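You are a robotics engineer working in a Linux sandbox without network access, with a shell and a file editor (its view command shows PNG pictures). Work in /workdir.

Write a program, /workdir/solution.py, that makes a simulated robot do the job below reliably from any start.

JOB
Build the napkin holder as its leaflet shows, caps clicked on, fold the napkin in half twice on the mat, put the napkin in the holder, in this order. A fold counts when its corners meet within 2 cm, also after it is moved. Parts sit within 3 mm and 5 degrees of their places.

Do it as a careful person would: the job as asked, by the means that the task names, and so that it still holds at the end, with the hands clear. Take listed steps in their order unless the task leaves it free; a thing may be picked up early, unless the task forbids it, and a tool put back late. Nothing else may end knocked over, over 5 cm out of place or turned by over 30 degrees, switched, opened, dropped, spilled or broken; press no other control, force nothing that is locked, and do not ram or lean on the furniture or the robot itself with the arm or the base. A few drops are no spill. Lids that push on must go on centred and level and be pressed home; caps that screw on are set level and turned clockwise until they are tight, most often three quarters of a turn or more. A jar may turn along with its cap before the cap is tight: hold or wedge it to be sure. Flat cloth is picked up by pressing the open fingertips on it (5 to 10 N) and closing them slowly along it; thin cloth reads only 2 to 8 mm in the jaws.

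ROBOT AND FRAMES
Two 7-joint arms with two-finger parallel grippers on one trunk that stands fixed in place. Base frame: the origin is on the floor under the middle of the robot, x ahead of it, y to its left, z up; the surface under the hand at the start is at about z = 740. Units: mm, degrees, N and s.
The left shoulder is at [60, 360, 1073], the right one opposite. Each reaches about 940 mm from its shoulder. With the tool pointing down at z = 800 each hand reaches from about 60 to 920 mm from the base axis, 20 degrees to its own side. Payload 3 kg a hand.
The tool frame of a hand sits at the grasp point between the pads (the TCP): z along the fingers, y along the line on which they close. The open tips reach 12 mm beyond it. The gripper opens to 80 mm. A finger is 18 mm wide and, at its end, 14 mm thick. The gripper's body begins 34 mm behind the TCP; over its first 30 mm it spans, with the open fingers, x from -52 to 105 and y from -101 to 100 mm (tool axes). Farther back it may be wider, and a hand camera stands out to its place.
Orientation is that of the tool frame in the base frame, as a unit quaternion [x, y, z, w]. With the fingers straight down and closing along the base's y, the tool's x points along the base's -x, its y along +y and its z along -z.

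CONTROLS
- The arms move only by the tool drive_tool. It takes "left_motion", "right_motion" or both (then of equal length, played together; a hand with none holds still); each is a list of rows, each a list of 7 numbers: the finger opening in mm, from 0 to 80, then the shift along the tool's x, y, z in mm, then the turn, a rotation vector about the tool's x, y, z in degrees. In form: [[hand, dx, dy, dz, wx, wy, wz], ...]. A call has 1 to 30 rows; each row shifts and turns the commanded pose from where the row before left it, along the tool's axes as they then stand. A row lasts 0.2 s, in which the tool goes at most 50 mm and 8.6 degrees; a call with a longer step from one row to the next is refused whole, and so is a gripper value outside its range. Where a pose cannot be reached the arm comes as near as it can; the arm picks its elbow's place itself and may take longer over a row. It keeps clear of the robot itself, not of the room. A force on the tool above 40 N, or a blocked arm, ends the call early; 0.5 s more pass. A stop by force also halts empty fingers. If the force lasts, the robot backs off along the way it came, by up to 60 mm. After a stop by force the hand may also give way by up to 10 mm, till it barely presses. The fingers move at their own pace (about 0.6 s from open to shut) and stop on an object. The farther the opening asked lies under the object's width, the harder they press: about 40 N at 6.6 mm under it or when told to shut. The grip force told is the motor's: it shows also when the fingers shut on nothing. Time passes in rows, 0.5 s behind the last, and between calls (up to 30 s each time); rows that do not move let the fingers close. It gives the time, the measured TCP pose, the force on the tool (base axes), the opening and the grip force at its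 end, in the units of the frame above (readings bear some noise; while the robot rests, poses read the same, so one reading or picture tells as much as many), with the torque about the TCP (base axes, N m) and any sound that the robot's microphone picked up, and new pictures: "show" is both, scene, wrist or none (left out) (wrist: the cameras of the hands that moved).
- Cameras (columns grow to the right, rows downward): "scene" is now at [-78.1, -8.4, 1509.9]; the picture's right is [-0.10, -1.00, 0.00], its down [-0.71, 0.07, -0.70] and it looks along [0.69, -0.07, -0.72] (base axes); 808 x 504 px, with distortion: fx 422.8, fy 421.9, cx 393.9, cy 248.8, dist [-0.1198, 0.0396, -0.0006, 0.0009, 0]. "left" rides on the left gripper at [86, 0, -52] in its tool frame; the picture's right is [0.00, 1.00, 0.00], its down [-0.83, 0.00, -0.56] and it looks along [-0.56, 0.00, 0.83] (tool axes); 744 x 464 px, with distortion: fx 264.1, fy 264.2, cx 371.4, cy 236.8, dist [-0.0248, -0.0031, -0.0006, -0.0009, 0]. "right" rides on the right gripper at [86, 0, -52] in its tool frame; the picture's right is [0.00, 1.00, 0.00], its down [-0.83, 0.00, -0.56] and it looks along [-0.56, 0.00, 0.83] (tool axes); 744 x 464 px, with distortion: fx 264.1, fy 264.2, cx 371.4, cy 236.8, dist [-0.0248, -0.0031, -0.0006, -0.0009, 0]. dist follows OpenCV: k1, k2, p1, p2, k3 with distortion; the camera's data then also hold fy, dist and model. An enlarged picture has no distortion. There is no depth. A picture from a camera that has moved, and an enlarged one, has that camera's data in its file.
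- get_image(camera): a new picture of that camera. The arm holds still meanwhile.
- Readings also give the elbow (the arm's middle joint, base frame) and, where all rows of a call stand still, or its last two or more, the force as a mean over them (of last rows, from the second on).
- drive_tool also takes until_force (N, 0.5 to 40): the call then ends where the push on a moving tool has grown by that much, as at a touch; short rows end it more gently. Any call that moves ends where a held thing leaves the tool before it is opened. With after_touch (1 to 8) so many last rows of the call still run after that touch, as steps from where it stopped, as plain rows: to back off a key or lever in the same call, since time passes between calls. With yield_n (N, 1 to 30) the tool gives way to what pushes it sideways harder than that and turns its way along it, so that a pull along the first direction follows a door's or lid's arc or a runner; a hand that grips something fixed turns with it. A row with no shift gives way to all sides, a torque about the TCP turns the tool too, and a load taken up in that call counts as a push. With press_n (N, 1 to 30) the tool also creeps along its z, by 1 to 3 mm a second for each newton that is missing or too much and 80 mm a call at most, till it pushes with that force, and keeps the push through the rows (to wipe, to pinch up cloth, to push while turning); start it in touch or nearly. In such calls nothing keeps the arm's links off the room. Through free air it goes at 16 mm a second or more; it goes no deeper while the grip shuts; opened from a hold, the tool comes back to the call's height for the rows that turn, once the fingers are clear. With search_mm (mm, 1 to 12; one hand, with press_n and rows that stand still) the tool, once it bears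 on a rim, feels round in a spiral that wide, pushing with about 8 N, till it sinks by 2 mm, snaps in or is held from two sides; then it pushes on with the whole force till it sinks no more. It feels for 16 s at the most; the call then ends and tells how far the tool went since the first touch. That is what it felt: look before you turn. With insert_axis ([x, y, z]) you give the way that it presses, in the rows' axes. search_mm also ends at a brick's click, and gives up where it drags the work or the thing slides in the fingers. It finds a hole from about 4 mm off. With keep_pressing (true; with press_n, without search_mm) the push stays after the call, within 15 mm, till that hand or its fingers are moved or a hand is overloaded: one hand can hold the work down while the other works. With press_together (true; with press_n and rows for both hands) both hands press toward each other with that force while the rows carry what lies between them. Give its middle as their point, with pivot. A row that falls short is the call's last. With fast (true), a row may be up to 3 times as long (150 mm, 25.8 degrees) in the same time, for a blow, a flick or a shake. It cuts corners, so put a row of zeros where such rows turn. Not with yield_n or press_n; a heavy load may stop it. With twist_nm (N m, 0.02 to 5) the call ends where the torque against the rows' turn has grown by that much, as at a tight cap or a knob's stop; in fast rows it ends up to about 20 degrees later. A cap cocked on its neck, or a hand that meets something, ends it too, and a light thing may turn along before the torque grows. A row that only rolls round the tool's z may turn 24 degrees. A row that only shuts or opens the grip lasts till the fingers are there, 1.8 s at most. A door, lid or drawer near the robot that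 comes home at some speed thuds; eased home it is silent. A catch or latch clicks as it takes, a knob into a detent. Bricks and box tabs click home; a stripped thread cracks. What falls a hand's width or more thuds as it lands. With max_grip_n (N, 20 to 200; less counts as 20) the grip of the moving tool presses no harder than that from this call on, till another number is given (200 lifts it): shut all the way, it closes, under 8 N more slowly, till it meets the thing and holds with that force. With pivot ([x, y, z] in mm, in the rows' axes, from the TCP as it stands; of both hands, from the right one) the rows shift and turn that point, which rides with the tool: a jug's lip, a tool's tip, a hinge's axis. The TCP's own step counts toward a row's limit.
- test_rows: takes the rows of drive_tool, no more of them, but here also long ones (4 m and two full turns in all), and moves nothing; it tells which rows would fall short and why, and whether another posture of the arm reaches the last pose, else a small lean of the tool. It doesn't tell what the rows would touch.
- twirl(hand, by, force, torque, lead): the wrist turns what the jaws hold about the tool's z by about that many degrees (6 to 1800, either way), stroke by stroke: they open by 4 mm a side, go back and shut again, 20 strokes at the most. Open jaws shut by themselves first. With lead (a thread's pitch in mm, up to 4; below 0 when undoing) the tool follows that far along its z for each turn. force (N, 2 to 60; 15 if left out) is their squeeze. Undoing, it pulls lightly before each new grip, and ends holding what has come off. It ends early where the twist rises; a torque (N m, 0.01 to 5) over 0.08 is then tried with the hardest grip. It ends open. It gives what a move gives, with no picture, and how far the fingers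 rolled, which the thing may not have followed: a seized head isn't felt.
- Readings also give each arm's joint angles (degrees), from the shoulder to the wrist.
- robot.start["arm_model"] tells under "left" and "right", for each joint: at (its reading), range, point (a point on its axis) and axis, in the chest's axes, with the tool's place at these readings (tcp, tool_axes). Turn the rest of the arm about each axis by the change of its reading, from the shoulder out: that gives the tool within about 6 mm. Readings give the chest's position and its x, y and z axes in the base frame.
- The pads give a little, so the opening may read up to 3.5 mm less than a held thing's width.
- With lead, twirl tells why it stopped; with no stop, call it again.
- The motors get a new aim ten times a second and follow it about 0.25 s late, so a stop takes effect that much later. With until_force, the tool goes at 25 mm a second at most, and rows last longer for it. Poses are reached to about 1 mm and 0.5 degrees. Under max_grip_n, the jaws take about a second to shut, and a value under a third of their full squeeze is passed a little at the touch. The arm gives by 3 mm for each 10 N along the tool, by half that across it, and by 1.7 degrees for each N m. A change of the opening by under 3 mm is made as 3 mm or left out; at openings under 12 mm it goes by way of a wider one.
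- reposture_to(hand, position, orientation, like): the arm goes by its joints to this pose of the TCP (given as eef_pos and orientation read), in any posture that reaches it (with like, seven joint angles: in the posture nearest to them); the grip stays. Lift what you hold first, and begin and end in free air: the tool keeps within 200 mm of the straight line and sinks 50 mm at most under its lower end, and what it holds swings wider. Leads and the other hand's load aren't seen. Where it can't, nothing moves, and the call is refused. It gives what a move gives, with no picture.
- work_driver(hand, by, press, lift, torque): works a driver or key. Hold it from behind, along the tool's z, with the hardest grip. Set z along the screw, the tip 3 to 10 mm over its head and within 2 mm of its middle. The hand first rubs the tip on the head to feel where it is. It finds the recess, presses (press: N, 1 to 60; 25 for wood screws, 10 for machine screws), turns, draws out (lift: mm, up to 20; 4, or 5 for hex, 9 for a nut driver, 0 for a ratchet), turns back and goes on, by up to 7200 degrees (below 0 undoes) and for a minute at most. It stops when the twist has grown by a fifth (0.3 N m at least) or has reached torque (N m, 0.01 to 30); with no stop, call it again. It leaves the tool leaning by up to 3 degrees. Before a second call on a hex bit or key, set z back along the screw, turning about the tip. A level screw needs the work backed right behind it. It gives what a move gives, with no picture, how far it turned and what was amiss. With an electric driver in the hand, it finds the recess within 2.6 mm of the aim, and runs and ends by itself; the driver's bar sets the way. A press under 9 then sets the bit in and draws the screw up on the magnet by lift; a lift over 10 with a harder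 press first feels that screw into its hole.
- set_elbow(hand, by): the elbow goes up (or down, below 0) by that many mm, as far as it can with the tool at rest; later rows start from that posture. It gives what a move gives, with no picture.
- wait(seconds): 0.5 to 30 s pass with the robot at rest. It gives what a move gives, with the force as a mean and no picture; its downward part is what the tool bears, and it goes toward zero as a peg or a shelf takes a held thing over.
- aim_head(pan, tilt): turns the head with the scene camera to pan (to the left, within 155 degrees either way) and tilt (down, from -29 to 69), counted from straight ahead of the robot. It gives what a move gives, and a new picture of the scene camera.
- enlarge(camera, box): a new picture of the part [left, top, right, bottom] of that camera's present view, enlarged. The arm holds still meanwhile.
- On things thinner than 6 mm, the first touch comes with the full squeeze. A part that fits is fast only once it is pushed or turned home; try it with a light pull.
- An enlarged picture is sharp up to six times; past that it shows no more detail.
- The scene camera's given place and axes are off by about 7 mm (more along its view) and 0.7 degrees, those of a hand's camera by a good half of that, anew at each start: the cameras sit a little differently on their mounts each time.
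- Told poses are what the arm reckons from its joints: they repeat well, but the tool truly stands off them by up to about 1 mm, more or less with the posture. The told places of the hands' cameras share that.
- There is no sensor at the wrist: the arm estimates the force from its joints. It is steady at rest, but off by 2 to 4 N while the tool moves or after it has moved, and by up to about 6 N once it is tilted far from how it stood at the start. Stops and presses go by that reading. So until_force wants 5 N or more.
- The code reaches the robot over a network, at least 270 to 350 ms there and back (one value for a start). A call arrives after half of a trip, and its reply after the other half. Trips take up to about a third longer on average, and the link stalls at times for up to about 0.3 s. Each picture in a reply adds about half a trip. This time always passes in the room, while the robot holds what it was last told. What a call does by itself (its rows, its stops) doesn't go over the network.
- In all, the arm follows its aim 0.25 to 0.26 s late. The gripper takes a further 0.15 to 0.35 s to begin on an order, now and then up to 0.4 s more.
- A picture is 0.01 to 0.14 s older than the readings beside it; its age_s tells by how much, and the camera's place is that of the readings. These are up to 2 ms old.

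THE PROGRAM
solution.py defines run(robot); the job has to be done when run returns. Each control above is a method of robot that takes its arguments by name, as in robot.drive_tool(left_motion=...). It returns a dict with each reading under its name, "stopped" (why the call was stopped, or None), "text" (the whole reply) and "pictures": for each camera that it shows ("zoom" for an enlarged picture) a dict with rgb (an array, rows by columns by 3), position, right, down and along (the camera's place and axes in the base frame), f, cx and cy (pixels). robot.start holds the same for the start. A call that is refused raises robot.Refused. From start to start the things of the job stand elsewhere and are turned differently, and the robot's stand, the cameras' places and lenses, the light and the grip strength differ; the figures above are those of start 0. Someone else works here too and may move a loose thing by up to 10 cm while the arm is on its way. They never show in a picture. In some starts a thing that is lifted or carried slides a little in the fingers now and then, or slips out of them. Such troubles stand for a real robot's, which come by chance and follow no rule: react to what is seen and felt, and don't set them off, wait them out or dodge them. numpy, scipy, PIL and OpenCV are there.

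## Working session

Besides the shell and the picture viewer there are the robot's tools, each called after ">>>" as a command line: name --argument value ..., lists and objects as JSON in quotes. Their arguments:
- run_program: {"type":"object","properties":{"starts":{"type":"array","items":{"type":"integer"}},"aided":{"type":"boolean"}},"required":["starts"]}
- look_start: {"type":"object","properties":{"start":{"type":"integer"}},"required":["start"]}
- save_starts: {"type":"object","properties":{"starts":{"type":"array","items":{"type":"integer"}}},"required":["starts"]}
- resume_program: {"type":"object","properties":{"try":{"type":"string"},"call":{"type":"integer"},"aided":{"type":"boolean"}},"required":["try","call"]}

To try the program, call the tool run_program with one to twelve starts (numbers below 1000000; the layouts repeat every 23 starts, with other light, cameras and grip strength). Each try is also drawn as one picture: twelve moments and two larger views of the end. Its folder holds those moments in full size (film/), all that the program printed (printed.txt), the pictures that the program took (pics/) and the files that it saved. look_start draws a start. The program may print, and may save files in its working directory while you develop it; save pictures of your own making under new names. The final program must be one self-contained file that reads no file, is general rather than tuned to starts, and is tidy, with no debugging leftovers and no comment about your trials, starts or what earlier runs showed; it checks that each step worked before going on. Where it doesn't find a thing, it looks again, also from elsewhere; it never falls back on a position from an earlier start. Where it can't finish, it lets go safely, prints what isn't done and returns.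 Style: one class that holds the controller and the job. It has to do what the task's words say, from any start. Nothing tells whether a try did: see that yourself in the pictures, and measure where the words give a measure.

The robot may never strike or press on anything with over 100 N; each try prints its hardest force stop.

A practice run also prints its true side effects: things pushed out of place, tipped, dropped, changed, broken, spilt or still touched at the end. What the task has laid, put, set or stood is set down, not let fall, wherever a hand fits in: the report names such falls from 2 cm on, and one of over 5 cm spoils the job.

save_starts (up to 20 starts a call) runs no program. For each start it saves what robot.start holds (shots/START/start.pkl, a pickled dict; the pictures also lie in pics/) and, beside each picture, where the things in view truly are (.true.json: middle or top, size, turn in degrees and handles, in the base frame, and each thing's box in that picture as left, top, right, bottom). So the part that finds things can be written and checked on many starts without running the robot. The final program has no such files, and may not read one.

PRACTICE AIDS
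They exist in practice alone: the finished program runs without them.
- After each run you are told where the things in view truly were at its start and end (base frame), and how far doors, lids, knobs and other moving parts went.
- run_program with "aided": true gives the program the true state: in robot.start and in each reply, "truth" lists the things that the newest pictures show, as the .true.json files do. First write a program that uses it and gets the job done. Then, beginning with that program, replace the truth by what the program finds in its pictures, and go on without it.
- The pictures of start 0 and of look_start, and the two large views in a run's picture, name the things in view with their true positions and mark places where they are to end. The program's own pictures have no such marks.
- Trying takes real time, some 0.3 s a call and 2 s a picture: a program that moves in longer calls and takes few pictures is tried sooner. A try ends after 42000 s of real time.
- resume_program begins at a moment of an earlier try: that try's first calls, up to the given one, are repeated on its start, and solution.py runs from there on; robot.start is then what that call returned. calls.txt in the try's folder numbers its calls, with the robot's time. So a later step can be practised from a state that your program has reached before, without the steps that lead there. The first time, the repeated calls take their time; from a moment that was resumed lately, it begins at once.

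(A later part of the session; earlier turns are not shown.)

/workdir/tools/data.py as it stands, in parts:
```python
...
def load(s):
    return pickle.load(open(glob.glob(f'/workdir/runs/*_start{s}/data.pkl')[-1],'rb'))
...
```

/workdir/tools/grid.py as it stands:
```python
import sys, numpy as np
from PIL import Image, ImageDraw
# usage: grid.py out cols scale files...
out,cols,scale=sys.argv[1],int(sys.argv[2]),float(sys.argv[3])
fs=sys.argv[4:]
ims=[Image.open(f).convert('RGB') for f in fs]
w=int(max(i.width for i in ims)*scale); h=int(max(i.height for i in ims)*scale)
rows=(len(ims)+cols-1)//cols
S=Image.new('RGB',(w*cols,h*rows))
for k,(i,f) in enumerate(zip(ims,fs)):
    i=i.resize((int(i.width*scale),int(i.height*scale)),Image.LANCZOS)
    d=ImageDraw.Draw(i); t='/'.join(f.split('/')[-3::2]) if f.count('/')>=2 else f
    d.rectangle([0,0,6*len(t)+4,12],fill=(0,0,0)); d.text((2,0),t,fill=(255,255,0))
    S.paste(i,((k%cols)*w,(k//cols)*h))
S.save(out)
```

```bash
cd /workdir && cat src/25_models.py src/27_find.py
```

```text
# ---------------------------------------------------------------- shapes

def finger_boxes(opening):
    gap = opening / 2
    return [box(np.eye(4), x, (side * gap, side * (gap + thick)), z) for side in (1, -1)
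            for x, thick, z in (((-9, 9), 14, (2, 12)), ((-10, 10), 19, (-8, 2)), ((-11, 11), 26, (-34, -8)))]


def hand_boxes(opening):
    """Fingers, body, camera and wrist in the tool's frame."""
    origin = np.eye(4)
    camera = frame((90, 0, -63), turn((0, -34, 0)))
    return finger_boxes(opening) + [
        box(origin, (-22, 22), (-101, 101), (-60, -34)), box(origin, (-32, 32), (-104, 104), (-100, -60)),
        box(origin, (-52, 0), (-18, 18), (-80, -41)), box(camera, (-15, 15), (-22, 22), (-14, 14)),
        box(origin, (0, 85), (-15, 15), (-95, -62)), box(origin, (-46, 46), (-46, 46), (-260, -100))]


def grown(boxes, margin):
    return [(middle, half + margin) for middle, half in boxes]


def post_frame(corner):
    """A post's place on the holder, with x and y pointing outward."""
    return frame((0, 0, 0), spin(90 * corner)) @ frame((POST_AT, POST_AT, 0))


def slot_frame(side):
    """Where a seated panel stands on the holder, with x along it."""
    return frame((0, 0, 0), spin(90 * side)) @ frame((POST_AT, 0, FLOOR), spin(90))


def prism_edges(pose, corners, bottom, top):
    ring = list(zip(corners, corners[1:] + corners[:1]))
    edges = [((*a, z), (*b, z)) for a, b in ring for z in (bottom, top)] + [((*a, bottom), (*a, top)) for a in corners]
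    return [apply(pose, edge) for edge in edges]


def rectangle(x, y):
    return [(x, y), (-x, y), (-x, -y), (x, -y)]


def panel_box(pose):
    return box(pose, (-PANEL_HALF, PANEL_HALF), (-PANEL_THICK / 2, PANEL_THICK / 2), (0, PANEL_HIGH))


def cap_box(pose):
    return box(pose, (-CAP_RADIUS, CAP_RADIUS), (-CAP_RADIUS, CAP_RADIUS), (0, CAP_HIGH))


def cap_frame(corner):
    return post_frame(corner) @ frame((0, 0, POST_TOP))


def holder_boxes():
    boxes = [box(np.eye(4), (-BASE_HALF, BASE_HALF), (-BASE_HALF, BASE_HALF), (0, FLOOR))]
    for corner in range(4):
        boxes += [box(post_frame(corner), x, y, (0, POST_TOP)) for x, y in (
            ((-6, 12), (-6, 12)), ((-12, 0), (3.5, 12)), ((3.5, 12), (-12, 0)), ((-12, -3.5), (-12, -3.5)))]
        boxes.append(box(post_frame(corner), (-2.7, 2.7), (-2.7, 2.7), (0, PEG_TOP)))
    return boxes


def edge_outline(edges, solids, covers=()):
    """An outline function for straight edges: eye -> visible points and their directions."""
    points, directions = [], []
    for a, b in edges:
        length = norm(b - a)
        count = max(1, round(length ** 0.7 / 1.3))
        points += [a + (b - a) * t for t in np.linspace(1.5, length - 1.5, count + 2)[1:-1] / length]
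        directions += [unit(b - a)] * count
    points, directions = np.array(points), np.array(directions)
    blockers = grown(solids, -0.15) + list(covers)

    def outline(eye):
        visible = ~hidden(blockers, eye, points)
        return points[visible], directions[visible]
    return outline


def holder_outline(sides=(), corners=()):
    """The holder's edges that show with panels on these sides and caps on these corners."""
    post = [(12, 12), (-12, 12), (-12, 3.5), (-6, 3.5), (-6, -3.5), (-12, -3.5),
            (-12, -12), (-3.5, -12), (-3.5, -6), (3.5, -6), (3.5, -12), (12, -12)]
    edges, inner = [], POST_AT - POST_HALF
    for k in range(4):
        edges += [edge for edge in prism_edges(post_frame(k), post, FLOOR, POST_TOP) if edge[:, 2].max() > FLOOR]
        side = frame((0, 0, 0), spin(90 * k))
        edges += [apply(side, [(BASE_HALF, -half, z), (BASE_HALF, half, z)]) for half, z in ((BASE_HALF, 0), (inner, FLOOR))]
    covers = grown([panel_box(slot_frame(k)) for k in sides], 0.7) + [cap_box(cap_frame(k)) for k in corners]
    return edge_outline(edges, holder_boxes(), covers)


def panel_outline():
    """The edges of a panel's top face."""
    edges = prism_edges(np.eye(4), rectangle(PANEL_HALF, PANEL_THICK / 2), 0, PANEL_HIGH)
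    top = [edge for edge in edges if edge[:, 2].min() > 0]
    return edge_outline(top + [edge for edge in top if norm(edge[1] - edge[0]) < 10] * 3, [panel_box(np.eye(4))])


def pad_outline(opening):
    """The tip and the back of the dark pads, on the camera's side of the fingers."""
    edges = []
    for side in (1, -1):
        corner = vec(8.9, side * (opening / 2 + 9.3), 9.2)
        edges += [np.array([corner, corner - (0, 0, 14)]), np.array([corner, corner - (0, side * 9, 0)])] * 6
    return edge_outline(edges, [])


def cap_outline(eye):
    """A cap's silhouette: a short cylinder under a dome."""
    rings = [(CAP_RADIUS, z) for z in np.linspace(0, CAP_SIDE, 5)[:-1]]
    rings += [(CAP_RADIUS * c, CAP_SIDE + (CAP_HIGH - CAP_SIDE) * s) for c, s, _ in map(heading, range(0, 91, 6))]
    circle = np.array([heading(a) for a in range(0, 360, 6)])
    points = np.concatenate([circle * radius + (0, 0, z) for radius, z in rings])
    axes = Rotation.align_vectors([unit(vec(0, 0, 10) - eye)], [(0, 0, 1)])[0].as_matrix()
    local = (points - eye) @ axes
    hull = points[cv2.convexHull(np.float32(local[:, :2] / local[:, 2:] * 1000), returnPoints=False)[:, 0]]
    hull = np.vstack([hull, hull[:1]])
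    along = np.r_[0, np.cumsum(norm(np.diff(hull, axis=0)))]
    even = np.stack([np.interp(np.linspace(0, along[-1], 61)[:-1], along, hull[:, k]) for k in range(3)], -1)
    return even, unit(np.roll(even, -1, 0) - np.roll(even, 1, 0))


# ---------------------------------------------------------------- fitting shapes to pictures

def edge_profiles(view, outline, pose, reach):
    """Along the normals of a shape's visible outline: how sharply the colour changes within `reach` pixels.
    `pose` is the shape's place in the camera's frame."""
    points, directions = outline(inverse(pose)[:3, 3])
    pixels = project(view, apply(pose, points), np.eye(4))
    tangents = project(view, apply(pose, points + 0.5 * directions), np.eye(4)) - pixels
    usable = inside(view, pixels, 4) & (norm(tangents) > 0.05) & (norm(tangents) < 10)
    usable[usable] = view['covered'][tuple(np.round(pixels[usable, ::-1]).astype(int).T)] < 0.5
    points, pixels, tangents = points[usable], pixels[usable], unit(tangents[usable])
    normals = tangents[:, ::-1] * (1, -1)
    offsets = np.arange(-reach, reach + 0.1, 0.5)
    if not len(points):
        return points, pixels, normals, offsets, np.zeros((0, len(offsets)))
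    lines = pixels[:, None] + normals[:, None] * np.r_[-reach - 0.5, offsets, reach + 0.5][:, None]
    colours = sum(sample(view['smooth'], lines + tangents[:, None] * k) for k in (-1, 0, 1)) / 3
    return points, pixels, normals, offsets, norm(colours[:, 2:] - colours[:, :-2])


def normal_shifts(view, place, params, points, normals):
    """How far each point moves along its normal, in pixels, per unit of each parameter."""
    here = project(view, apply(place(view, params), points), np.eye(4))
    return np.stack([((project(view, apply(place(view, params + step), points), np.eye(4)) - here) * normals).sum(1) / 0.01
                     for step in np.eye(len(params)) * 0.01], -1)


def sweep(view, outline, place, params, spans):
    """The best of a grid of parameters within the spans, by the edges that the outline then lies on."""
    points, _, normals, offsets, edges = edge_profiles(view, outline, place(view, params), 40)
    if len(points) < 10:
        return params
    edges = ndimage.maximum_filter1d(np.tanh(edges / 15), 3, axis=1)
    shifts = normal_shifts(view, place, params, points, normals)
    counts = np.clip(np.ceil(spans * np.percentile(np.abs(shifts), 80, axis=0) / 2), 0, 8).astype(int)
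    grid = np.array(list(itertools.product(*(np.linspace(-s, s, 2 * n + 1) * (n > 0) for s, n in zip(spans, counts)))))
    index = np.clip(np.round((grid @ shifts.T - offsets[0]) * 2), 0, len(offsets) - 1).astype(int)
    return params + grid[edges[np.arange(len(points)), index].sum(1).argmax()]


def fit(sightings, params, prior, spread):
    """Moves outlines onto the edges in pictures. A sighting is (view, outline, place), where place(view, params)
    gives the outline's pose in the camera's frame; the parameters are expected within `spread` of `prior`.
    Returns the parameters and, for the worst sighting, the share of its outline that lies on an edge."""
    params, spread = np.array(params, float), np.array(spread, float)
    for width in (3, 2.5, 2, 1.5, 1.2, 1, 1, 1):
        rows, targets, support = [np.diag(1 / spread)], [(prior - params) / spread], []
        for view, outline, place in sightings:
            points, _, normals, offsets, edges = edge_profiles(view, outline, place(view, params), np.ceil(2 * width) + 1)
            if len(points) < 10:
                return params, 0.0
            crest = np.zeros_like(edges)
            crest[:, 1:-1] = edges[:, 1:-1] * (edges[:, 1:-1] >= np.maximum(edges[:, :-2], edges[:, 2:]))
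            best = np.clip((np.sqrt(crest) * np.exp(-(offsets / width) ** 2 / 4)).argmax(1), 1, len(offsets) - 2)
            before, top, after = (edges[np.arange(len(best)), best + k] for k in (-1, 0, 1))
            offset = offsets[best] + np.clip(0.25 * (after - before) / (2 * top - before - after + 1e-6), -0.5, 0.5)
            weight = np.clip((top - 4) / 10, 0, 1) / (1 + (2 * offset / width) ** 2)
            rows.append(normal_shifts(view, place, params, points, normals) * weight[:, None])
            targets.append(offset * weight)
            support.append(np.mean((top > 5) & (np.abs(offset) < 1.2)))
        params = params + np.linalg.lstsq(np.vstack(rows), np.concatenate(targets), rcond=None)[0]
    return params, min(support)


def upright(params):
    """The pose of a thing that stands level: x, y, z and yaw."""
    return frame(params[:3], spin(params[3]))


def levelled(pose, z):
    return frame(at(pose[:3, 3], z), spin(yaw_of(pose)))


def track(view, outline, pose, spans, tilt=0.0):
    """Finds a thing near this pose, within these spans of x, y, z and yaw in its own axes.
    Returns its pose and the share of its outline that the picture bears out."""
    def place(view, step):
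        return inverse(view['camera']) @ nudged(pose, step)
    spans = vec(*spans[:3], 0, 0, spans[3])
    step = sweep(view, outline, place, np.zeros(6), spans)
    step = sweep(view, outline, place, step, spans / 3)
    spread = spans / 2 + (0, 0, 0, tilt, tilt, 0) + 1e-3
    step, support = fit([(view, outline, place)], step, step * (1, 1, 0, 0, 0, 1), spread)
    return nudged(pose, step), support


def calibrate(view, holder, outline):
    """Where a hand's camera truly sits, from a view of the holder that also shows the pads.
    Returns the correction to the camera's pose, the holder's pose and the support."""
    def on_holder(view, params):
        return inverse(nudged(view['camera'], params[:6])) @ holder @ upright(params[6:])

    def on_tool(view, params):
        return inverse(nudged(view['camera'], params[:6])) @ view['tool']

    def mount_for(xy):
        return np.r_[at(xy, TABLE - holder[2, 3]) @ view['camera'][:3, :3], 0, 0, 0]

    holder, _ = track(view, outline, holder, (20, 20, 16, 4))
    bare, pads = dict(view, covered=view['covered'] * 0), pad_outline(view['opening'])
    xy = sweep(bare, pads, lambda view, xy: on_tool(view, mount_for(xy)), np.zeros(2), vec(10, 10))
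    params = np.r_[mount_for(xy), np.zeros(4)]
    holder = raised(shifted(holder, at(xy, 0)), TABLE)
    params, support = fit([(view, outline, on_holder), (bare, pads, on_tool)], params, np.zeros(10),
                          (4, 4, 8, 0.5, 0.5, 0.5, 20, 20, 2, 5))
    return params[:6], holder @ upright(params[6:]), support


# ---------------------------------------------------------------- finding things

def bar_kernel(length, width, yaw, step, offset=(0, 0), radius=None):
    """A filter that averages over a turned rectangle of a plan."""
    cells = np.arange(-round((radius or length * 0.75) / step), round((radius or length * 0.75) / step) + 1) * step
    local = np.stack(np.broadcast_arrays(cells[:, None], cells[None]), -1) @ spin(yaw)[:2, :2] - offset
    weight = np.clip((vec(length, width) / 2 - np.abs(local)) / step + 0.5, 0, 1).prod(-1)
    return np.float32(weight / weight.sum())


def smooth(image, kernel):
    return cv2.filter2D(np.float32(image), -1, kernel, borderType=cv2.BORDER_CONSTANT)


def find_holder(view):
    """The wooden square of the holder's base, roughly, or None."""
    step, side = 5, 2 * BASE_HALF
    places, tint, seen = plan(view, TABLE + FLOOR, (600, -100), (330, 620), step)
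    wood = has_colour(tint, 'wood') & seen
    ground = has_colour(tint, 'table', 'mat') & seen
    best = (0.35, None)
    for yaw in range(-45, 45, 3):
        inner, outer = (bar_kernel(size, size, yaw, step, radius=210) for size in (side, side + 40))
        ring = np.maximum(outer - inner * outer.max() / inner.max(), 0)
        score = smooth(wood * 1.0 - ground, inner) + smooth(ground * 0.5 - wood, ring / ring.sum())
        index = np.unravel_index(score.argmax(), score.shape)
        best = max(best, (score[index], frame(at(places[index], TABLE), spin(yaw))), key=lambda pair: pair[0])
    return best[1]


def grain_runs_along_x(view, holder):
    cells = np.arange(-80.0, 81, 2)
    floor = apply(holder, np.stack(np.broadcast_arrays(cells[:, None], cells[None], FLOOR), -1))
    shade = cv2.GaussianBlur(sample(view['tint'], project(view, floor))[..., 2], (0, 0), 1.5)
    return np.abs(np.diff(shade.mean(0))).mean() > np.abs(np.diff(shade.mean(1))).mean()


def find_panels(view, colour, middle, half):
    """Rough poses of the panels of one colour that stand in the rack: long, thin, bright strips."""
    step = 1.5
    places, tint, seen = plan(view, TABLE + RACK_FLOOR + PANEL_HIGH, middle, half, step)
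    light = np.exp(tint[..., 2] - np.median(tint[..., 2][seen])) if seen.any() else seen * 0.0
    image = np.float32(np.where(has_colour(tint, colour), light, 0.4 * np.minimum(light, 1.2)) * seen)
    size = max(image.shape)
    best, best_yaw = np.zeros(image.shape, np.float32), np.zeros(image.shape)
    for yaw in np.arange(-90, 90, 1.5):
        to_turned = cv2.getRotationMatrix2D((image.shape[1] / 2, image.shape[0] / 2), -yaw, 1)
        to_turned[:, 2] += (size - vec(*image.shape[::-1])) / 2
        turned = cv2.blur(cv2.warpAffine(image, to_turned, (size, size)), (3, 1))
        ridge = np.clip(turned - np.maximum(np.roll(turned, 5, 1), np.roll(turned, -5, 1)), -0.2, 0.5)
        quarter = cv2.blur(ridge, (1, 33))
        score = cv2.blur(ridge, (1, 137)) / 2 + np.min([np.roll(quarter, k, 0) for k in (-50, -17, 17, 50)], 0) / 2
        score = cv2.warpAffine(score, to_turned, image.shape[::-1], flags=cv2.INTER_LINEAR | cv2.WARP_INVERSE_MAP)
        best_yaw[score > best] = yaw
        best = np.maximum(best, score)
    found = []
    for index in peaks(best, 0.16, 4):
        pose = frame(at(places[index], TABLE + RACK_FLOOR), spin(best_yaw[index]))
        if all(np.any(np.abs(apply(inverse(other), pose[:3, 3])[:2]) > (150, 22)) for other in found):
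            found.append(pose)
    return found


def find_caps(view, middle, half):
    """Rough places of round white things of a cap's size on the table."""
    step = 1.5
    places, tint, seen = plan(view, TABLE + CAP_HIGH / 2, middle, half, step)
    white = has_colour(tint, 'white', 'check') & seen
    cells = np.arange(-16, 17) * step
    radius = np.hypot(cells[:, None], cells[None])
    core, ring = np.float32(radius < 9), np.float32((radius > 16) & (radius < 22))
    score = smooth(white, core / core.sum()) - smooth(white | ~seen, ring / ring.sum())
    score = cv2.GaussianBlur(score, (0, 0), 1.5)
    return [frame(at(places[index], TABLE)) for index in peaks(score, 0.4, 18 / step)]


def find_leaflet(view, beyond):
    """The foot of what stands behind the work, as a frame with x pointing away from the robot, or None."""
    step = 2
    places, tint, seen = plan(view, TABLE, (beyond[0] + 170, beyond[1]), (170, 200), step)
    standing = ndimage.minimum_filter1d(~has_colour(tint, 'table', 'mat') & seen, 25, axis=0, origin=-12)
    first = standing.argmax(0)
    columns = np.flatnonzero(standing.any(0) & has_colour(tint[first - 4, np.arange(len(first))], 'table') & (first > 4))
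    feet = places[first[columns], columns]
    if len(feet) < 30:
        return None
    feet = feet[np.abs(feet[:, 0] - np.median(feet[:, 0])) < 6]
    if len(feet) < 20:
        return None
    slope = np.clip(np.polyfit(feet[:, 1], feet[:, 0], 1)[0], -0.05, 0.05)
    return frame(feet.mean(0), spin(-np.degrees(slope)))
```

```bash
cd /workdir && cat tools/vis.py tools/data.py tools/t9.py tools/t8.py dev/lib.py dev/cloth.py
```

```text
import sys, time, glob; sys.path.insert(0,'/workdir/tools')
from data import *
exec(''.join(open(f).read() for f in sorted(glob.glob('/workdir/src/[012]*.py'))))
np.set_printoptions(precision=2,suppress=True,linewidth=220)
def T(p,name): return [t for t in p['truth'] if t['name']==name and 'centre' in t]
def mkview(p, mount=np.zeros(6), extra=()):
    v=dict(p); v['camera']=nudged(camera_pose(p),mount)
    v['smooth']=cv2.GaussianBlur(p['rgb'].astype(np.float32),(0,0),0.6)
    t=tints(p['rgb']); c=colour_cast(t,np.zeros(2)); v['cast']=c; t[...,:2]-=c; v['tint']=t
    boxes=[]
    if 'tcp' in p:
        v['opening']=p['width']; v['tool']=frame(p['tcp'],Rotation.from_quat(p['quat']).as_matrix())
        boxes=moved_boxes(v['tool'],grown(finger_boxes(p['width'])+hand_boxes(0)[6:7],4))
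    v['covered']=covered_pixels(v,boxes+list(extra))
    return v
def draw(v,outline,pose,cam=None,scale=2,img=None,col=(255,0,0)):
    if img is None:
        img=v['rgb'].copy(); img[v['covered']>0.5]=img[v['covered']>0.5]*0.7+np.array([0,0,70]); img=cv2.resize(img,None,fx=scale,fy=scale,interpolation=cv2.INTER_CUBIC)
    cam=v['camera'] if cam is None else cam
    pts,pix,_,_,_=edge_profiles(v,outline,inverse(cam)@pose,2)
    for u in pix: cv2.circle(img,tuple(np.round(((u+0.5)*scale-0.5)*16).astype(int)),12,col,-1,cv2.LINE_AA,4)
    return img
import pickle, glob, numpy as np, cv2
from PIL import Image, ImageDraw
def load(s):
    return pickle.load(open(glob.glob(f'/workdir/runs/*_start{s}/data.pkl')[-1],'rb'))
def sheet(ims, out, cols, scale=1.0, names=None):
    ims=[Image.fromarray(np.clip(i,0,255).astype(np.uint8)).convert('RGB') for i in ims]
    w=int(max(i.width for i in ims)*scale); h=int(max(i.height for i in ims)*scale)
    S=Image.new('RGB',(w*cols,h*((len(ims)+cols-1)//cols)))
    for k,i in enumerate(ims):
        if scale!=1: i=i.resize((int(i.width*scale),int(i.height*scale)),Image.LANCZOS)
        if names:
            d=ImageDraw.Draw(i); t=str(names[k]); d.rectangle([0,0,6*len(t)+4,12],fill=(0,0,0)); d.text((2,0),t,fill=(255,255,0))
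        S.paste(i,((k%cols)*w,(k//cols)*h))
    S.save(out)
from vis import *
import pickle
M=pickle.load(open('mounts.pkl','rb')); O=holder_outline(); PO=panel_outline()
for s in range(46,58):
    D=load(s); S=D['scene']; H=T(S,'holder')[0]; hp=vec(*H['centre'][:2],740)
    V={k:mkview(D[k],M[s,'right'] if 'scene' not in k else np.zeros(6)) for k in ('scene','scene_kit','over','holder0','rack','rack_low','caps','cap')}
    o=[]
    for k in ('scene','over','holder0'):
        P=find_holder(V[k]); o.append('none' if P is None else str(np.r_[(P[:3,3]-hp)[:2],wrap(yaw_of(P)-H['yaw'],90)].round(0)))
    print(s,'holder',*o,'grain x',grain_runs_along_x(V['holder0'],upright([*hp,wrap(H['yaw'],90)])),H['yaw'],'leaflet',[(None if (L:=find_leaflet(V[k],hp+(130,0,0))) is None else np.r_[L[0,3],yaw_of(L)].round(0).tolist()) for k in ('caps','cap','holder0','over')])
    for k in ('scene_kit','over','rack'):
        o=[]; t0=time.time()
        for c,n in (('blue','lettered panel'),('white','snowflake panel')):
            tr=T(S,n)
            for P in find_panels(V[k],c,np.mean([t['centre'][:2] for t in tr],0)+(20,30),(220,220)):
                t=min(tr,key=lambda t:norm(vec(*t['centre'][:2])-P[:2,3])); TP=upright([*t['centre'][:2],744,t['yaw']])
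                e=np.r_[apply(inverse(TP),P[:3,3])[:2],wrap(yaw_of(P)-t['yaw'],180)]; x='%s%s'%(c[0],e.round(0).astype(int).tolist())
                if k=='rack':
                    P,sup=track(V[k],PO,P,(8,3,1,2)); x+='>%s%.2f'%(np.r_[apply(inverse(TP),P[:3,3])[:2],wrap(yaw_of(P)-t['yaw'],180)].round(1).tolist(),sup)
                o.append(x)
        print('    ',k,*o,'%.1fs'%(time.time()-t0))
from vis import *
import pickle
O=holder_outline(); M={}
for s in range(46,58):
    D=load(s); H=T(D['scene'],'holder')[0]; p0=vec(*H['centre'][:2],740,H['yaw'])
    for h,keys in (('right',['holder0','holder90','holder180']),('left',['lholder0','lholder-90'])):
        V=[mkview(D[k]) for k in keys]
        m,pose,sup=calibrate(V[:1],upright(p0+vec(7,-9,0,1.5)),O)
        m2,pose2,sup2=calibrate(V[:2],upright(p0+vec(7,-9,0,1.5)),O)
        M[s,h]=m; out=[]
        for k in keys+(['rack_low'] if h=='right' else []):
            P,su=track(mkview(D[k],m),O,pose,(4,4,3,1)); out.append(np.r_[P[:3,3]-p0[:3],wrap(yaw_of(P)-p0[3])])
        print(s,h[0],'m',m.round(1),'d',(m2-m).round(1),'%.2f %.2f'%(sup,sup2),*[o.round(1) for o in out])
pickle.dump(M,open('mounts.pkl','wb'))
import numpy as np, cv2, pickle, time
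from scipy.spatial.transform import Rotation as Rot
np.set_printoptions(precision=1, suppress=True, linewidth=200)
DOWN = np.diag([-1., 1., -1.])
def Rz(a): return Rot.from_euler('z', a, degrees=True).as_matrix()
def rot(axis, a):
    axis = np.asarray(axis, float)
    return Rot.from_rotvec(axis / np.linalg.norm(axis) * np.radians(a)).as_matrix()
def tool(yaw=0, lean=0, toward=0):
    t = np.radians(toward)
    return rot([np.sin(t), -np.cos(t), 0], lean) @ Rz(yaw) @ DOWN
def V(*a): return np.array(a, float)
class Dev:
    def __init__(s, robot):
        s.r = robot; s.last = dict(robot.start); s.log = []
        s.grip = {h: min(80., s.last[h + '_width']) if s.last[h+'_finger_force']<5 else 0. for h in ('left', 'right')}
        s.truth = robot.start.get('truth'); s.t0 = time.time(); s.verbose = False
    def call(s, name, **k):
        r = getattr(s.r, name)(**k)
        s.last.update({a: b for a, b in r.items()})
        if r.get('truth'): s.truth = r['truth']
        s.log.append((name, k, {a: b for a, b in r.items() if a != 'pictures'}))
        return r
    def save(s): pickle.dump(s.log, open('log.pkl', 'wb'))
    def pose(s, h): return np.array(s.last[h + '_eef_pos']), Rot.from_quat(s.last[h + '_orientation']).as_matrix()
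    def things(s, name):
        t = s.truth['things'] if isinstance(s.truth, dict) else s.truth
        return [x for x in t if x['name'] == name]
    def rows(s, h, poses):
        p, R = s.pose(h); out = []
        for q, Q, g in poses:
            out.append([float(g)] + list(map(float, R.T @ (q - p))) + list(map(float, Rot.from_matrix(R.T @ Q).as_rotvec(degrees=True))))
            p, R = q, Q
        return out
    def interp(s, a, b, n):
        w = Rot.from_matrix(a[1].T @ b[1]).as_rotvec()
        return [(a[0] + (b[0] - a[0]) * k / n, a[1] @ Rot.from_rotvec(w * k / n).as_matrix(), b[2]) for k in range(1, n + 1)]
    def steps(s, a, b, step, turn):
        return max(1, int(np.ceil(max(np.linalg.norm(b[0] - a[0]) / step, np.degrees(Rot.from_matrix(a[1].T @ b[1]).magnitude()) / turn))))
    def go(s, h, p=None, R=None, g=None, step=40, turn=8, hold=0, **k):
        return s.path({h: [(p, R, g)]}, step, turn, hold, **k)
    def path(s, ways, step=40, turn=8, hold=0, **k):
        cur = {h: s.pose(h) + (s.grip[h],) for h in ways}; seq = {h: [] for h in ways}
        for i in range(len(next(iter(ways.values())))):
            nxt = {h: tuple(c if w is None else w for c, w in zip(cur[h], ways[h][i])) for h in ways}
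            n = max(s.steps(cur[h], nxt[h], step, turn) for h in ways)
            for h in ways: seq[h] += s.interp(cur[h], nxt[h], n)
            cur = nxt
        for h in ways: seq[h] += [cur[h]] * hold; s.grip[h] = cur[h][2]
        N = len(seq[h]); show = k.pop('show', None)
        for i in range(0, N, 30):
            kk = dict(k)
            if show and i + 30 >= N: kk['show'] = show
            r = s.call('drive_tool', **{h + '_motion': s.rows(h, seq[h][i:i + 30]) for h in ways}, **kk)
            if r['stopped']: break
        for h in ways:
            p, R = s.pose(h)
            if r['stopped'] or np.linalg.norm(p - cur[h][0]) > 5 or s.verbose: print('#%d t=%.1f (%.0f) %s at' % (len(s.log), r['time'], time.time() - s.t0, h), p, 'err', p - cur[h][0], 'deg %.2f' % np.degrees(Rot.from_matrix(R.T @ cur[h][1]).magnitude()), 'F', r[h + '_contact_force'], 'w', r[h + '_width'], r[h + '_finger_force'], 'stop', r['stopped'], r.get('sound', ''))
        return r
    def project(s, pic, P):
        d = np.atleast_2d(P) - pic['position']
        x, y, z = d @ pic['right'], d @ pic['down'], d @ pic['along']
        return np.c_[pic['f'] * x / z + pic['cx'], pic['f'] * y / z + pic['cy']]
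    def zoom(s, cam, pic, P, half):
        u = s.project(pic, P)[0]; H, W = pic['rgb'].shape[:2]
        hw, hh = half, half * H / W
        cx, cy = np.clip(u[0], hw, W - hw), np.clip(u[1], hh, H - hh)
        return s.call('enlarge', camera=cam, box=[int(cx - hw), int(cy - hh), int(cx + hw), int(cy + hh)])['pictures']['zoom']
def nap(d, tag=''):
    t = d.things('napkin')
    if not t: print(tag, 'no napkin'); return None
    t = t[0]; C = np.array(t['own_corners'])
    D = [np.linalg.norm(C[i] - C[j]) for i, j in ((0, 1), (1, 2), (2, 3), (3, 0), (0, 2), (1, 3))]
    print(tag, 'NAP own', C.astype(int).tolist(), 'out', np.array(t['corners'])[:, :2].astype(int).tolist(), 'top', t['top_z'], 'open', t['lies_open'], 'D', np.round(D).astype(int))
    return C
def at(P, z): return V(P[0], P[1], z)
def unit(v): return v / np.linalg.norm(v)
def ang(v): return np.degrees(np.arctan2(v[1], v[0]))
def dirv(a): return V(np.cos(np.radians(a)), np.sin(np.radians(a)), 0)
def pinch(d, spots, g0=50, f=7, n=12, show=None, **kk):
    G = g0 if isinstance(g0, dict) else {h: g0 for h in spots}
    d.path({h: [(at(P, 800), R, G[h])] for h, (P, R) in spots.items()})
    d.path({h: [(at(P, 770), R, G[h]), (at(P, 756), R, G[h])] for h, (P, R) in spots.items()}, step=20)
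    rows = lambda g0: [[g0, 0, 0, 0, 0, 0, 0]] * 6 + [[g0 * (1 - k / n), 0, 0, 0, 0, 0, 0] for k in range(1, n + 1)] + [[0] * 7] * 2
    k = {'show': show} if show else {}
    r = d.call('drive_tool', **{h + '_motion': rows(G[h]) for h in spots}, press_n=f, **k, **kk)
    for h in spots:
        d.grip[h] = 0
        print('PINCH #%d t=%.1f (%.0f)' % (len(d.log), r['time'], time.time() - d.t0), h, r[h + '_eef_pos'], 'off', np.array(r[h + '_eef_pos'])[:2] - spots[h][0][:2], 'F', r[h + '_contact_force'], 'w', r[h + '_width'], r[h + '_finger_force'], r['stopped'])
BOTH = ('left', 'right')
def pair(c, phi, half, z, tilt=0, flipl=False, flipr=False):
    v = dirv(phi)
    return {'left': (at(c + half * v, z), tool(phi - 180 + 180 * flipl, tilt, phi + 180)), 'right': (at(c - half * v, z), tool(phi + 180 * flipr, tilt, phi))}
def carry(d, poses, g=None, **k):
    r = d.path({h: [(p[h][0], p[h][1], g) for p in poses] for h in BOTH}, **k)
    if 'show' in k: nap(d, '#%d w %s %s' % (len(d.log), r['left_width'], r['right_width']))
    for l in r['text'].split('\n'):
        if 'reach' in l or 'clear' in l: print('   ', l)
    return r
def joints(d): print('J', d.last['left_joint angles'], d.last['right_joint angles'])
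def jaws(d):
    for h in BOTH: d.call('enlarge', camera=h, box=[200, 200, 544, 420])
```

View /workdir/start0/pics/000_scene.png

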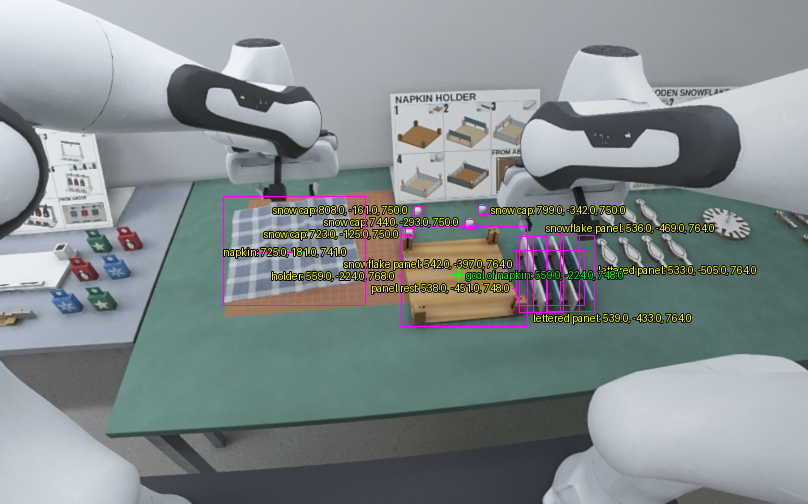

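```bash
cd /workdir && cat dev/e13.py && cd tools && python -c "
from vis import *
D=load(46)
for k,p in D.items(): print(k,p.get('tcp'),p.get('quat'),p.get('width'),[x for x in p if x not in ('truth','rgb')])
for t in D['scene']['truth']: print(t)
" | cut -c1-420
```

```text
def run(robot):
    d = Dev(robot); data = {}
    def keep(tag, r, cam, h=None):
        p = dict(r['pictures'][cam]); p['truth'] = r.get('truth')
        if h: p['tcp'] = r[h + '_eef_pos']; p['quat'] = r[h + '_orientation']; p['width'] = r[h + '_width']
        data[tag] = p
    for h in BOTH: keep('start_' + h, robot.start, h, h)
    data['arm_model'] = robot.start['arm_model']
    d.path({'left': [(V(380, 600, 1080), tool(0), 80)], 'right': [(V(380, -600, 1080), tool(0), 80)]})
    r = d.call('aim_head', pan=0, tilt=47); keep('scene', r, 'scene')
    H = d.things('holder')[0]; c = V(*H['centre']); yaw = (H['yaw'] + 45) % 90 - 45
    pan = [t for t in d.truth if t['name'] == 'lettered panel']; caps = np.array([t['centre'] for t in d.things('snow cap')])
    N = np.array(d.things('napkin')[0]['own_corners']).mean(0)
    for tag, P, half in (('scene_kit', c + V(70, -100, 0), 170), ('scene_nap', N, 170)):
        p = dict(d.zoom('scene', r['pictures']['scene'], P, half)); p['truth'] = d.truth; data[tag] = p
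    h = 'right'
    keep('over', d.go(h, V(540, -200, 1080), tool(0), show='wrist'), h, h)
    for a in (0, 90, 180):
        keep('holder%d' % a, d.go(h, V(*c[:2], 930) + Rz(yaw + a) @ V(-20, 0, 0), tool(yaw + a), 80, hold=1, show='wrist'), h, h)
    d.go(h, None, tool(yaw + 90))
    P = V(*pan[0]['centre']); py = (pan[0]['yaw'] + 90) % 180 - 90
    keep('rack', d.go(h, V(*P[:2], 900) + Rz(py) @ V(-20, 0, 0), tool(py), 80, hold=1, show='wrist'), h, h)
    keep('rack_low', d.go(h, V(*P[:2], 830), tool(py), 18, hold=1, show='wrist'), h, h)
    d.go(h, V(*P[:2], 900))
    keep('caps', d.go(h, V(740, caps[:, 1].mean() - 30, 930), tool(0), 80, hold=1, show='wrist'), h, h)
    C = min(caps, key=lambda p: np.hypot(p[0] - 60, p[1] + 360))
    d.go(h, at(C, 900), g=40)
    keep('cap', d.go(h, at(C, 840), hold=1, show='wrist'), h, h)
    d.go(h, at(C, 950)); d.go(h, V(380, -600, 1080), g=80)
    h = 'left'
    keep('napkin', d.go(h, V(N[0] - 90, N[1], 1080), tool(0), hold=1, show='wrist'), h, h)
    for a in (0, -90):
        keep('lholder%d' % a, d.go(h, V(*c[:2], 930) + Rz(yaw + a) @ V(-20, 0, 0), tool(yaw + a), 80, hold=1, show='wrist'), h, h)
    pickle.dump(data, open('data.pkl', 'wb')); d.save()
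    last = {}
    for i, (n, k, r) in enumerate(d.log):
        for t in r.get('truth') or []:
            if t['name'] in ('holder', 'napkin', 'panel rest') and 'centre' in t:
                p = V(*t['centre'])
                if t['name'] in last and np.linalg.norm(p - last[t['name']]) > 3: print('MOVED', i + 1, t['name'], last[t['name']], p)
                last[t['name']] = p
start_left [409.1, 40.2, 1050.3] [0.0, 1.0, 0.0, 0.0] 80.1 ['position', 'right', 'down', 'along', 'f', 'cx', 'cy', 'fy', 'dist', 'model', 'age_s', 'tcp', 'quat', 'width']
start_right [569.9, -345.4, 986.2] [0.0, 1.0, 0.0, 0.0] 80.1 ['position', 'right', 'down', 'along', 'f', 'cx', 'cy', 'fy', 'dist', 'model', 'age_s', 'tcp', 'quat', 'width']
arm_model None None None ['left', 'right']
scene None None None ['position', 'right', 'down', 'along', 'f', 'cx', 'cy', 'fy', 'dist', 'model', 'age_s']
scene_kit None None None ['position', 'right', 'down', 'along', 'f', 'cx', 'cy', 'age_s']
scene_nap None None None ['position', 'right', 'down', 'along', 'f', 'cx', 'cy', 'age_s']
over [539.9, -202.4, 1080.5] [0.0, 1.0, 0.0, 0.0] 80.1 ['position', 'right', 'down', 'along', 'f', 'cx', 'cy', 'fy', 'dist', 'model', 'age_s', 'tcp', 'quat', 'width']
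holder0 [539.1, -223.0, 930.8] [0.0, 1.0, 0.0, 0.0] 80.1 ['position', 'right', 'down', 'along', 'f', 'cx', 'cy', 'fy', 'dist', 'model', 'age_s', 'tcp', 'quat', 'width']
holder90 [559.1, -243.9, 929.2] [0.708, -0.706, 0.002, -0.001] 80.1 ['position', 'right', 'down', 'along', 'f', 'cx', 'cy', 'fy', 'dist', 'model', 'age_s', 'tcp', 'quat', 'width']
holder180 [579.4, -223.5, 930.0] [1.0, 0.0, -0.002, 0.0] 80.1 ['position', 'right', 'down', 'along', 'f', 'cx', 'cy', 'fy', 'dist', 'model', 'age_s', 'tcp', 'quat', 'width']
rack [518.7, -430.7, 899.0] [0.042, 0.999, 0.003, 0.001] 80.1 ['position', 'right', 'down', 'along', 'f', 'cx', 'cy', 'fy', 'dist', 'model', 'age_s', 'tcp', 'quat', 'width']
rack_low [538.7, -433.6, 829.8] [0.044, 0.999, -0.002, -0.002] 17.9 ['position', 'right', 'down', 'along', 'f', 'cx', 'cy', 'fy', 'dist', 'model', 'age_s', 'tcp', 'quat', 'width']
caps [740.7, -260.7, 930.6] [0.001, 1.0, 0.002, -0.001] 80.1 ['position', 'right', 'down', 'along', 'f', 'cx', 'cy', 'fy', 'dist', 'model', 'age_s', 'tcp', 'quat', 'width']
cap [743.8, -294.2, 839.9] [0.001, 1.0, 0.002, -0.001] 40.0 ['position', 'right', 'down', 'along', 'f', 'cx', 'cy', 'fy', 'dist', 'model', 'age_s', 'tcp', 'quat', 'width']
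napkin [635.4, 179.2, 1079.4] [0.001, 1.0, 0.001, -0.001] 80.1 ['position', 'right', 'down', 'along', 'f', 'cx', 'cy', 'fy', 'dist', 'model', 'age_s', 'tcp', 'quat', 'width']
lholder0 [540.0, -223.4, 930.6] [-0.001, 1.0, -0.002, 0.003] 80.1 ['position', 'right', 'down', 'along', 'f', 'cx', 'cy', 'fy', 'dist', 'model', 'age_s', 'tcp', 'quat', 'width']
lholder-90 [559.3, -203.9, 930.1] [0.707, 0.707, 0.001, -0.002] 80.1 ['position', 'right', 'down', 'along', 'f', 'cx', 'cy', 'fy', 'dist', 'model', 'age_s', 'tcp', 'quat', 'width']
{'name': 'holder', 'centre': [559.0, -224.0, 768.0], 'size': [246.0, 246.0, 56.0], 'yaw': -90.0, 'tilt': 0, 'foot_top_z': [740.0, 796.0]}
{'name': 'snowflake panel', 'centre': [542.0, -397.0, 764.0], 'size': [206.0, 6.0, 39.0], 'yaw': -5.0, 'tilt': 0, 'foot_top_z': [744.0, 783.0]}
{'name': 'lettered panel', 'centre': [539.0, -433.0, 764.0], 'size': [206.0, 6.0, 39.0], 'yaw': -5.0, 'tilt': 0, 'foot_top_z': [744.0, 783.0]}
{'name': 'snowflake panel', 'centre': [536.0, -469.0, 764.0], 'size': [206.0, 6.0, 39.0], 'yaw': -5.0, 'tilt': 0, 'foot_top_z': [744.0, 783.0]}
{'name': 'lettered panel', 'centre': [533.0, -505.0, 764.0], 'size': [206.0, 6.0, 39.0], 'yaw': -5.0, 'tilt': 0, 'foot_top_z': [744.0, 783.0]}
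{'name': 'snow cap', 'centre': [799.0, -343.0, 750.0], 'size': [22.0, 22.0, 20.0], 'yaw': -120.0, 'tilt': 0, 'foot_top_z': [740.0, 760.0]}
{'name': 'snow cap', 'centre': [808.0, -161.0, 750.0], 'size': [22.0, 22.0, 20.0], 'yaw': -72.0, 'tilt': 0, 'foot_top_z': [740.0, 760.0]}
{'name': 'snow cap', 'centre': [744.0, -294.0, 750.0], 'size': [22.0, 22.0, 20.0], 'yaw': -70.0, 'tilt': 0, 'foot_top_z': [740.0, 760.0]}
{'name': 'snow cap', 'centre': [723.0, -126.0, 750.0], 'size': [22.0, 22.0, 20.0], 'yaw': 54.0, 'tilt': 0, 'foot_top_z': [740.0, 760.0]}
{'name': 'napkin', 'centre': [725.0, 180.0, 741.0], 'corners': [[540.0, 328.0, 741.0], [576.0, -4.0, 741.0], [910.0, 40.0, 741.0], [874.0, 356.0, 741.0]], 'top_z': 751.0, 'own_corners': [[540.0, 328.0, 741.0], [576.0, -4.0, 741.0], [910.0, 40.0, 741.0], [874.0, 356.0, 741.0]], 'lies_open': 0.98}
{'name': 'mat', 'top': [710.0, 110.0, 740.0], 'size': [410.0, 410.0], 'yaw': 90.0}
{'name': 'holder', 'top': [559.0, -224.0, 748.0], 'size': [206.0, 206.0], 'yaw': 90.0}
{'name': 'star ornament pack', 'centre': [550.0, 610.0, 778.0], 'size': [44.0, 18.0, 76.0], 'yaw': -90.0, 'tilt': 0, 'foot_top_z': [740.0, 816.0]}
{'name': 'long snowflake arm', 'centre': [585.0, -622.0, 746.0], 'size': [118.0, 36.0, 12.0], 'yaw': -3.0, 'tilt': 0, 'foot_top_z': [740.0, 752.0]}
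{'name': 'panel rest', 'centre': [537.0, -451.0, 748.0], 'size': [136.0, 160.0, 16.0], 'yaw': -95.0, 'tilt': 0, 'foot_top_z': [740.0, 756.0]}
{'name': 'long snowflake arm', 'centre': [585.0, -688.0, 746.0], 'size': [118.0, 36.0, 12.0], 'yaw': 1.0, 'tilt': 0, 'foot_top_z': [740.0, 752.0]}
```

```bash
cd /workdir && ls v pics runs | head -100 | tr '\n' ' '; ls runs/*start0*/pics | head -30 | tr '\n' ' '; cat tools/lay.py; cd tools; python lay.py 2>/dev/null | head -30
```

```text
pics:  runs: 003_start3 004_start0 005_start19 006_start12 007_start12 008_start12 009_start12 010_start12 011_start12 012_start12 013_start12 014_start11 015_start21 016_start46 016_start47 016_start48 016_start49 016_start50 016_start51 016_start52 016_start53 016_start54 016_start55 016_start56 016_start57  v: a.png b.png sheet0.png sheet12.png sheet18.png sheet6.png 000_left.json 000_left.png 000_right.json 000_right.png 000_scene.json 000_scene.png 001_left.json 001_left.png 001_right.json 001_right.png 001_scene.json 001_scene.png 002_right.json 002_right.png 003_zoom.json 003_zoom.png 004_right.json 004_right.png 006_zoom.json 006_zoom.png 007_right.json 007_right.png 008_zoom.json 008_zoom.png 009_right.json 009_right.png 011_zoom.json 011_zoom.png 012_right.json 012_right.png import json, glob, numpy as np
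def truth(s):
    T={}
    for f in sorted(glob.glob(f'shots/{s}/pics/*.true.json')):
        j=json.load(open(f))
        j=j['things'] if isinstance(j,dict) else j
        for t in j: T[(t['name'],tuple(t.get('centre',t.get('top',[0]))))]=t
    return list(T.values())
if __name__=='__main__':
  for s in range(23):
    T=truth(s)
    H=[t for t in T if t['name']=='holder'][0]; c=np.array(H['centre'][:2]); a=np.radians((H['yaw']+45)%90-45)
    R=np.array([[np.cos(a),-np.sin(a)],[np.sin(a),np.cos(a)]])
    d=lambda p:'%3d/%3d'%(np.hypot(p[0]-60,p[1]-360),np.hypot(p[0]-60,p[1]+360))
    print(s,'H',c,H['yaw'],'posts FL,FR,NL,NR',[d(c+R@np.array(q)*111) for q in ((1,1),(1,-1),(-1,1),(-1,-1))],'far,left',[d(c+R@np.array(q)*111) for q in ((1,0),(0,1))])
    print('     caps',[(t['centre'][:2],d(t['centre'])) for t in T if t['name']=='snow cap'])
```

```bash
cd /workdir && python tools/grid.py v/a.png 2 0.8 runs/004_start0/pics/003_zoom.png runs/004_start0/pics/006_zoom.png runs/004_start0/pics/008_zoom.png runs/004_start0/pics/011_zoom.png
```

```text
(no output)
```

View /workdir/v/a.png

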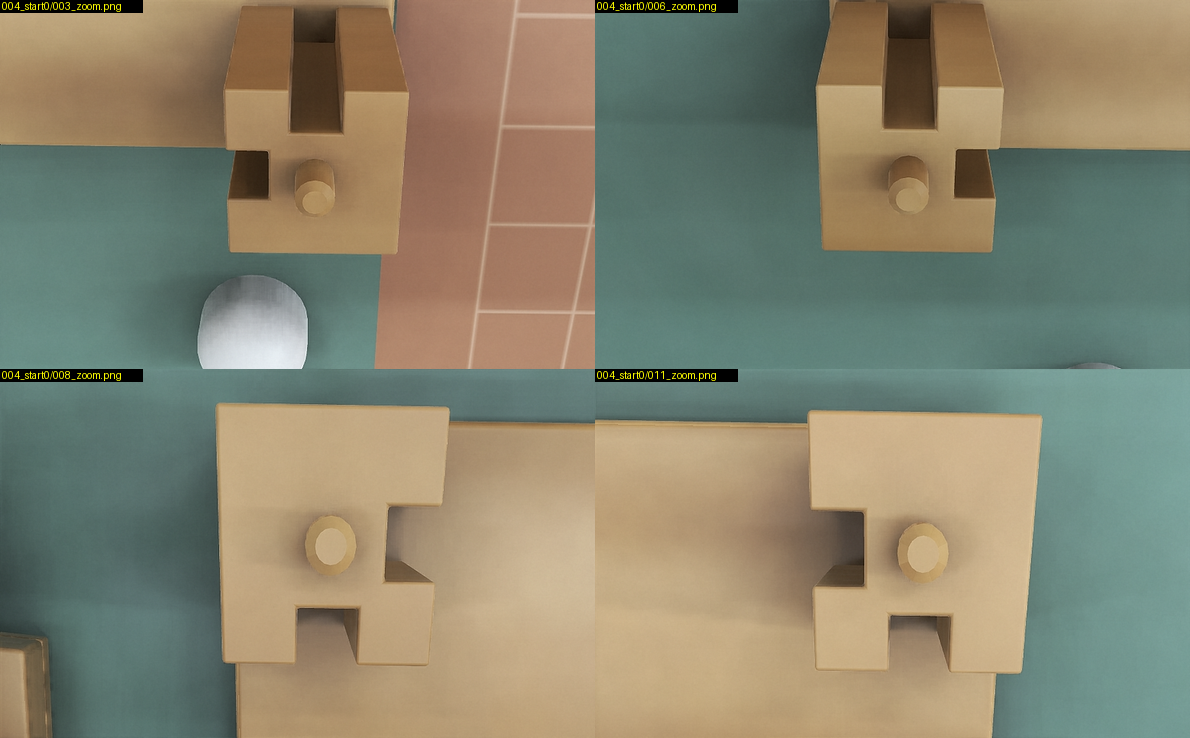

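```bash
cd /workdir && ls runs/003_start3/pics/*.png runs/005_start19/pics/*.png | tr '\n' ' '; cat dev/e1.py
```

```text
runs/003_start3/pics/000_left.png runs/003_start3/pics/000_right.png runs/003_start3/pics/000_scene.png runs/003_start3/pics/001_zoom.png runs/003_start3/pics/002_zoom.png runs/003_start3/pics/003_zoom.png runs/003_start3/pics/004_zoom.png runs/003_start3/pics/005_zoom.png runs/003_start3/pics/006_zoom.png runs/003_start3/pics/007_zoom.png runs/003_start3/pics/008_zoom.png runs/005_start19/pics/000_left.png runs/005_start19/pics/000_right.png runs/005_start19/pics/000_scene.png runs/005_start19/pics/002_scene.png runs/005_start19/pics/006_left.png runs/005_start19/pics/006_scene.png runs/005_start19/pics/007_left.png runs/005_start19/pics/007_scene.png runs/005_start19/pics/008_left.png runs/005_start19/pics/008_scene.png runs/005_start19/pics/009_left.png runs/005_start19/pics/009_scene.png runs/005_start19/pics/010_left.png runs/005_start19/pics/010_scene.png runs/005_start19/pics/011_left.png runs/005_start19/pics/011_scene.png runs/005_start19/pics/012_left.png runs/005_start19/pics/012_scene.png runs/005_start19/pics/016_left.png runs/005_start19/pics/016_scene.png def run(robot):
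    d = Dev(robot)
    print(type(robot.start['truth']), robot.start['truth'])
    H = d.things('holder')[0]; c = V(*H['centre']); yaw = H['yaw'] + 90
    r = d.path({'left': [(V(400, 600, 1050), tool(0), 80)], 'right': [(V(c[0], c[1], 1000), tool(yaw), 80)]}, show='both')
    print(r['text'])
    for sx, sy in ((1, 1), (1, -1), (-1, -1), (-1, 1)):
        P = c + Rz(yaw) @ V(110 * sx, 110 * sy, 20)
        r = d.go('right', P + Rz(yaw) @ V(80, 0, 70) if sx<0 else P + Rz(yaw) @ V(30, 0, 70), tool(yaw), show='wrist')
        d.zoom('right', r['pictures']['right'], P, 80)
    r = d.go('right', c + Rz(yaw) @ V(0, 0, 110), tool(yaw), show='wrist')
    for sx, sy in ((1, 1), (1, -1)):
        d.zoom('right', r['pictures']['right'], c + Rz(yaw) @ V(110 * sx, 110 * sy, 20), 62)
    pan = [t for t in robot.start['truth'] if 'panel' in t['name'] and 'rest' not in t['name']]
    pc = np.mean([t['centre'] for t in pan], axis=0); py = pan[0]['yaw']
    r = d.go('right', pc + V(0, 0, 110), tool(py), show='wrist')
    r = d.go('right', pc + Rz(py) @ V(0, -60, 90), tool(py + 90), show='wrist')
    d.zoom('right', r['pictures']['right'], pc, 200)
    r = d.go('right', pc + Rz(py) @ V(0, 0, 110), tool(py), 20)
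    r = d.go('right', pc + Rz(py) @ V(0, 60, 90), tool(py - 80), show='wrist')
    d.zoom('right', r['pictures']['right'], pc, 200)
    print(r['text'])
    d.save()
```

```bash
cd /workdir && ls runs/004_start0/pics/*zoom.png | tr '\n' ' '; python tools/grid.py v/a.png 3 0.6 runs/003_start3/pics/00[1-4]_zoom.png $(ls runs/004_start0/pics/*zoom.png | tail -2)
```

```text
runs/004_start0/pics/003_zoom.png runs/004_start0/pics/006_zoom.png runs/004_start0/pics/008_zoom.png runs/004_start0/pics/011_zoom.png runs/004_start0/pics/013_zoom.png runs/004_start0/pics/014_zoom.png runs/004_start0/pics/018_zoom.png runs/004_start0/pics/022_zoom.png 
```

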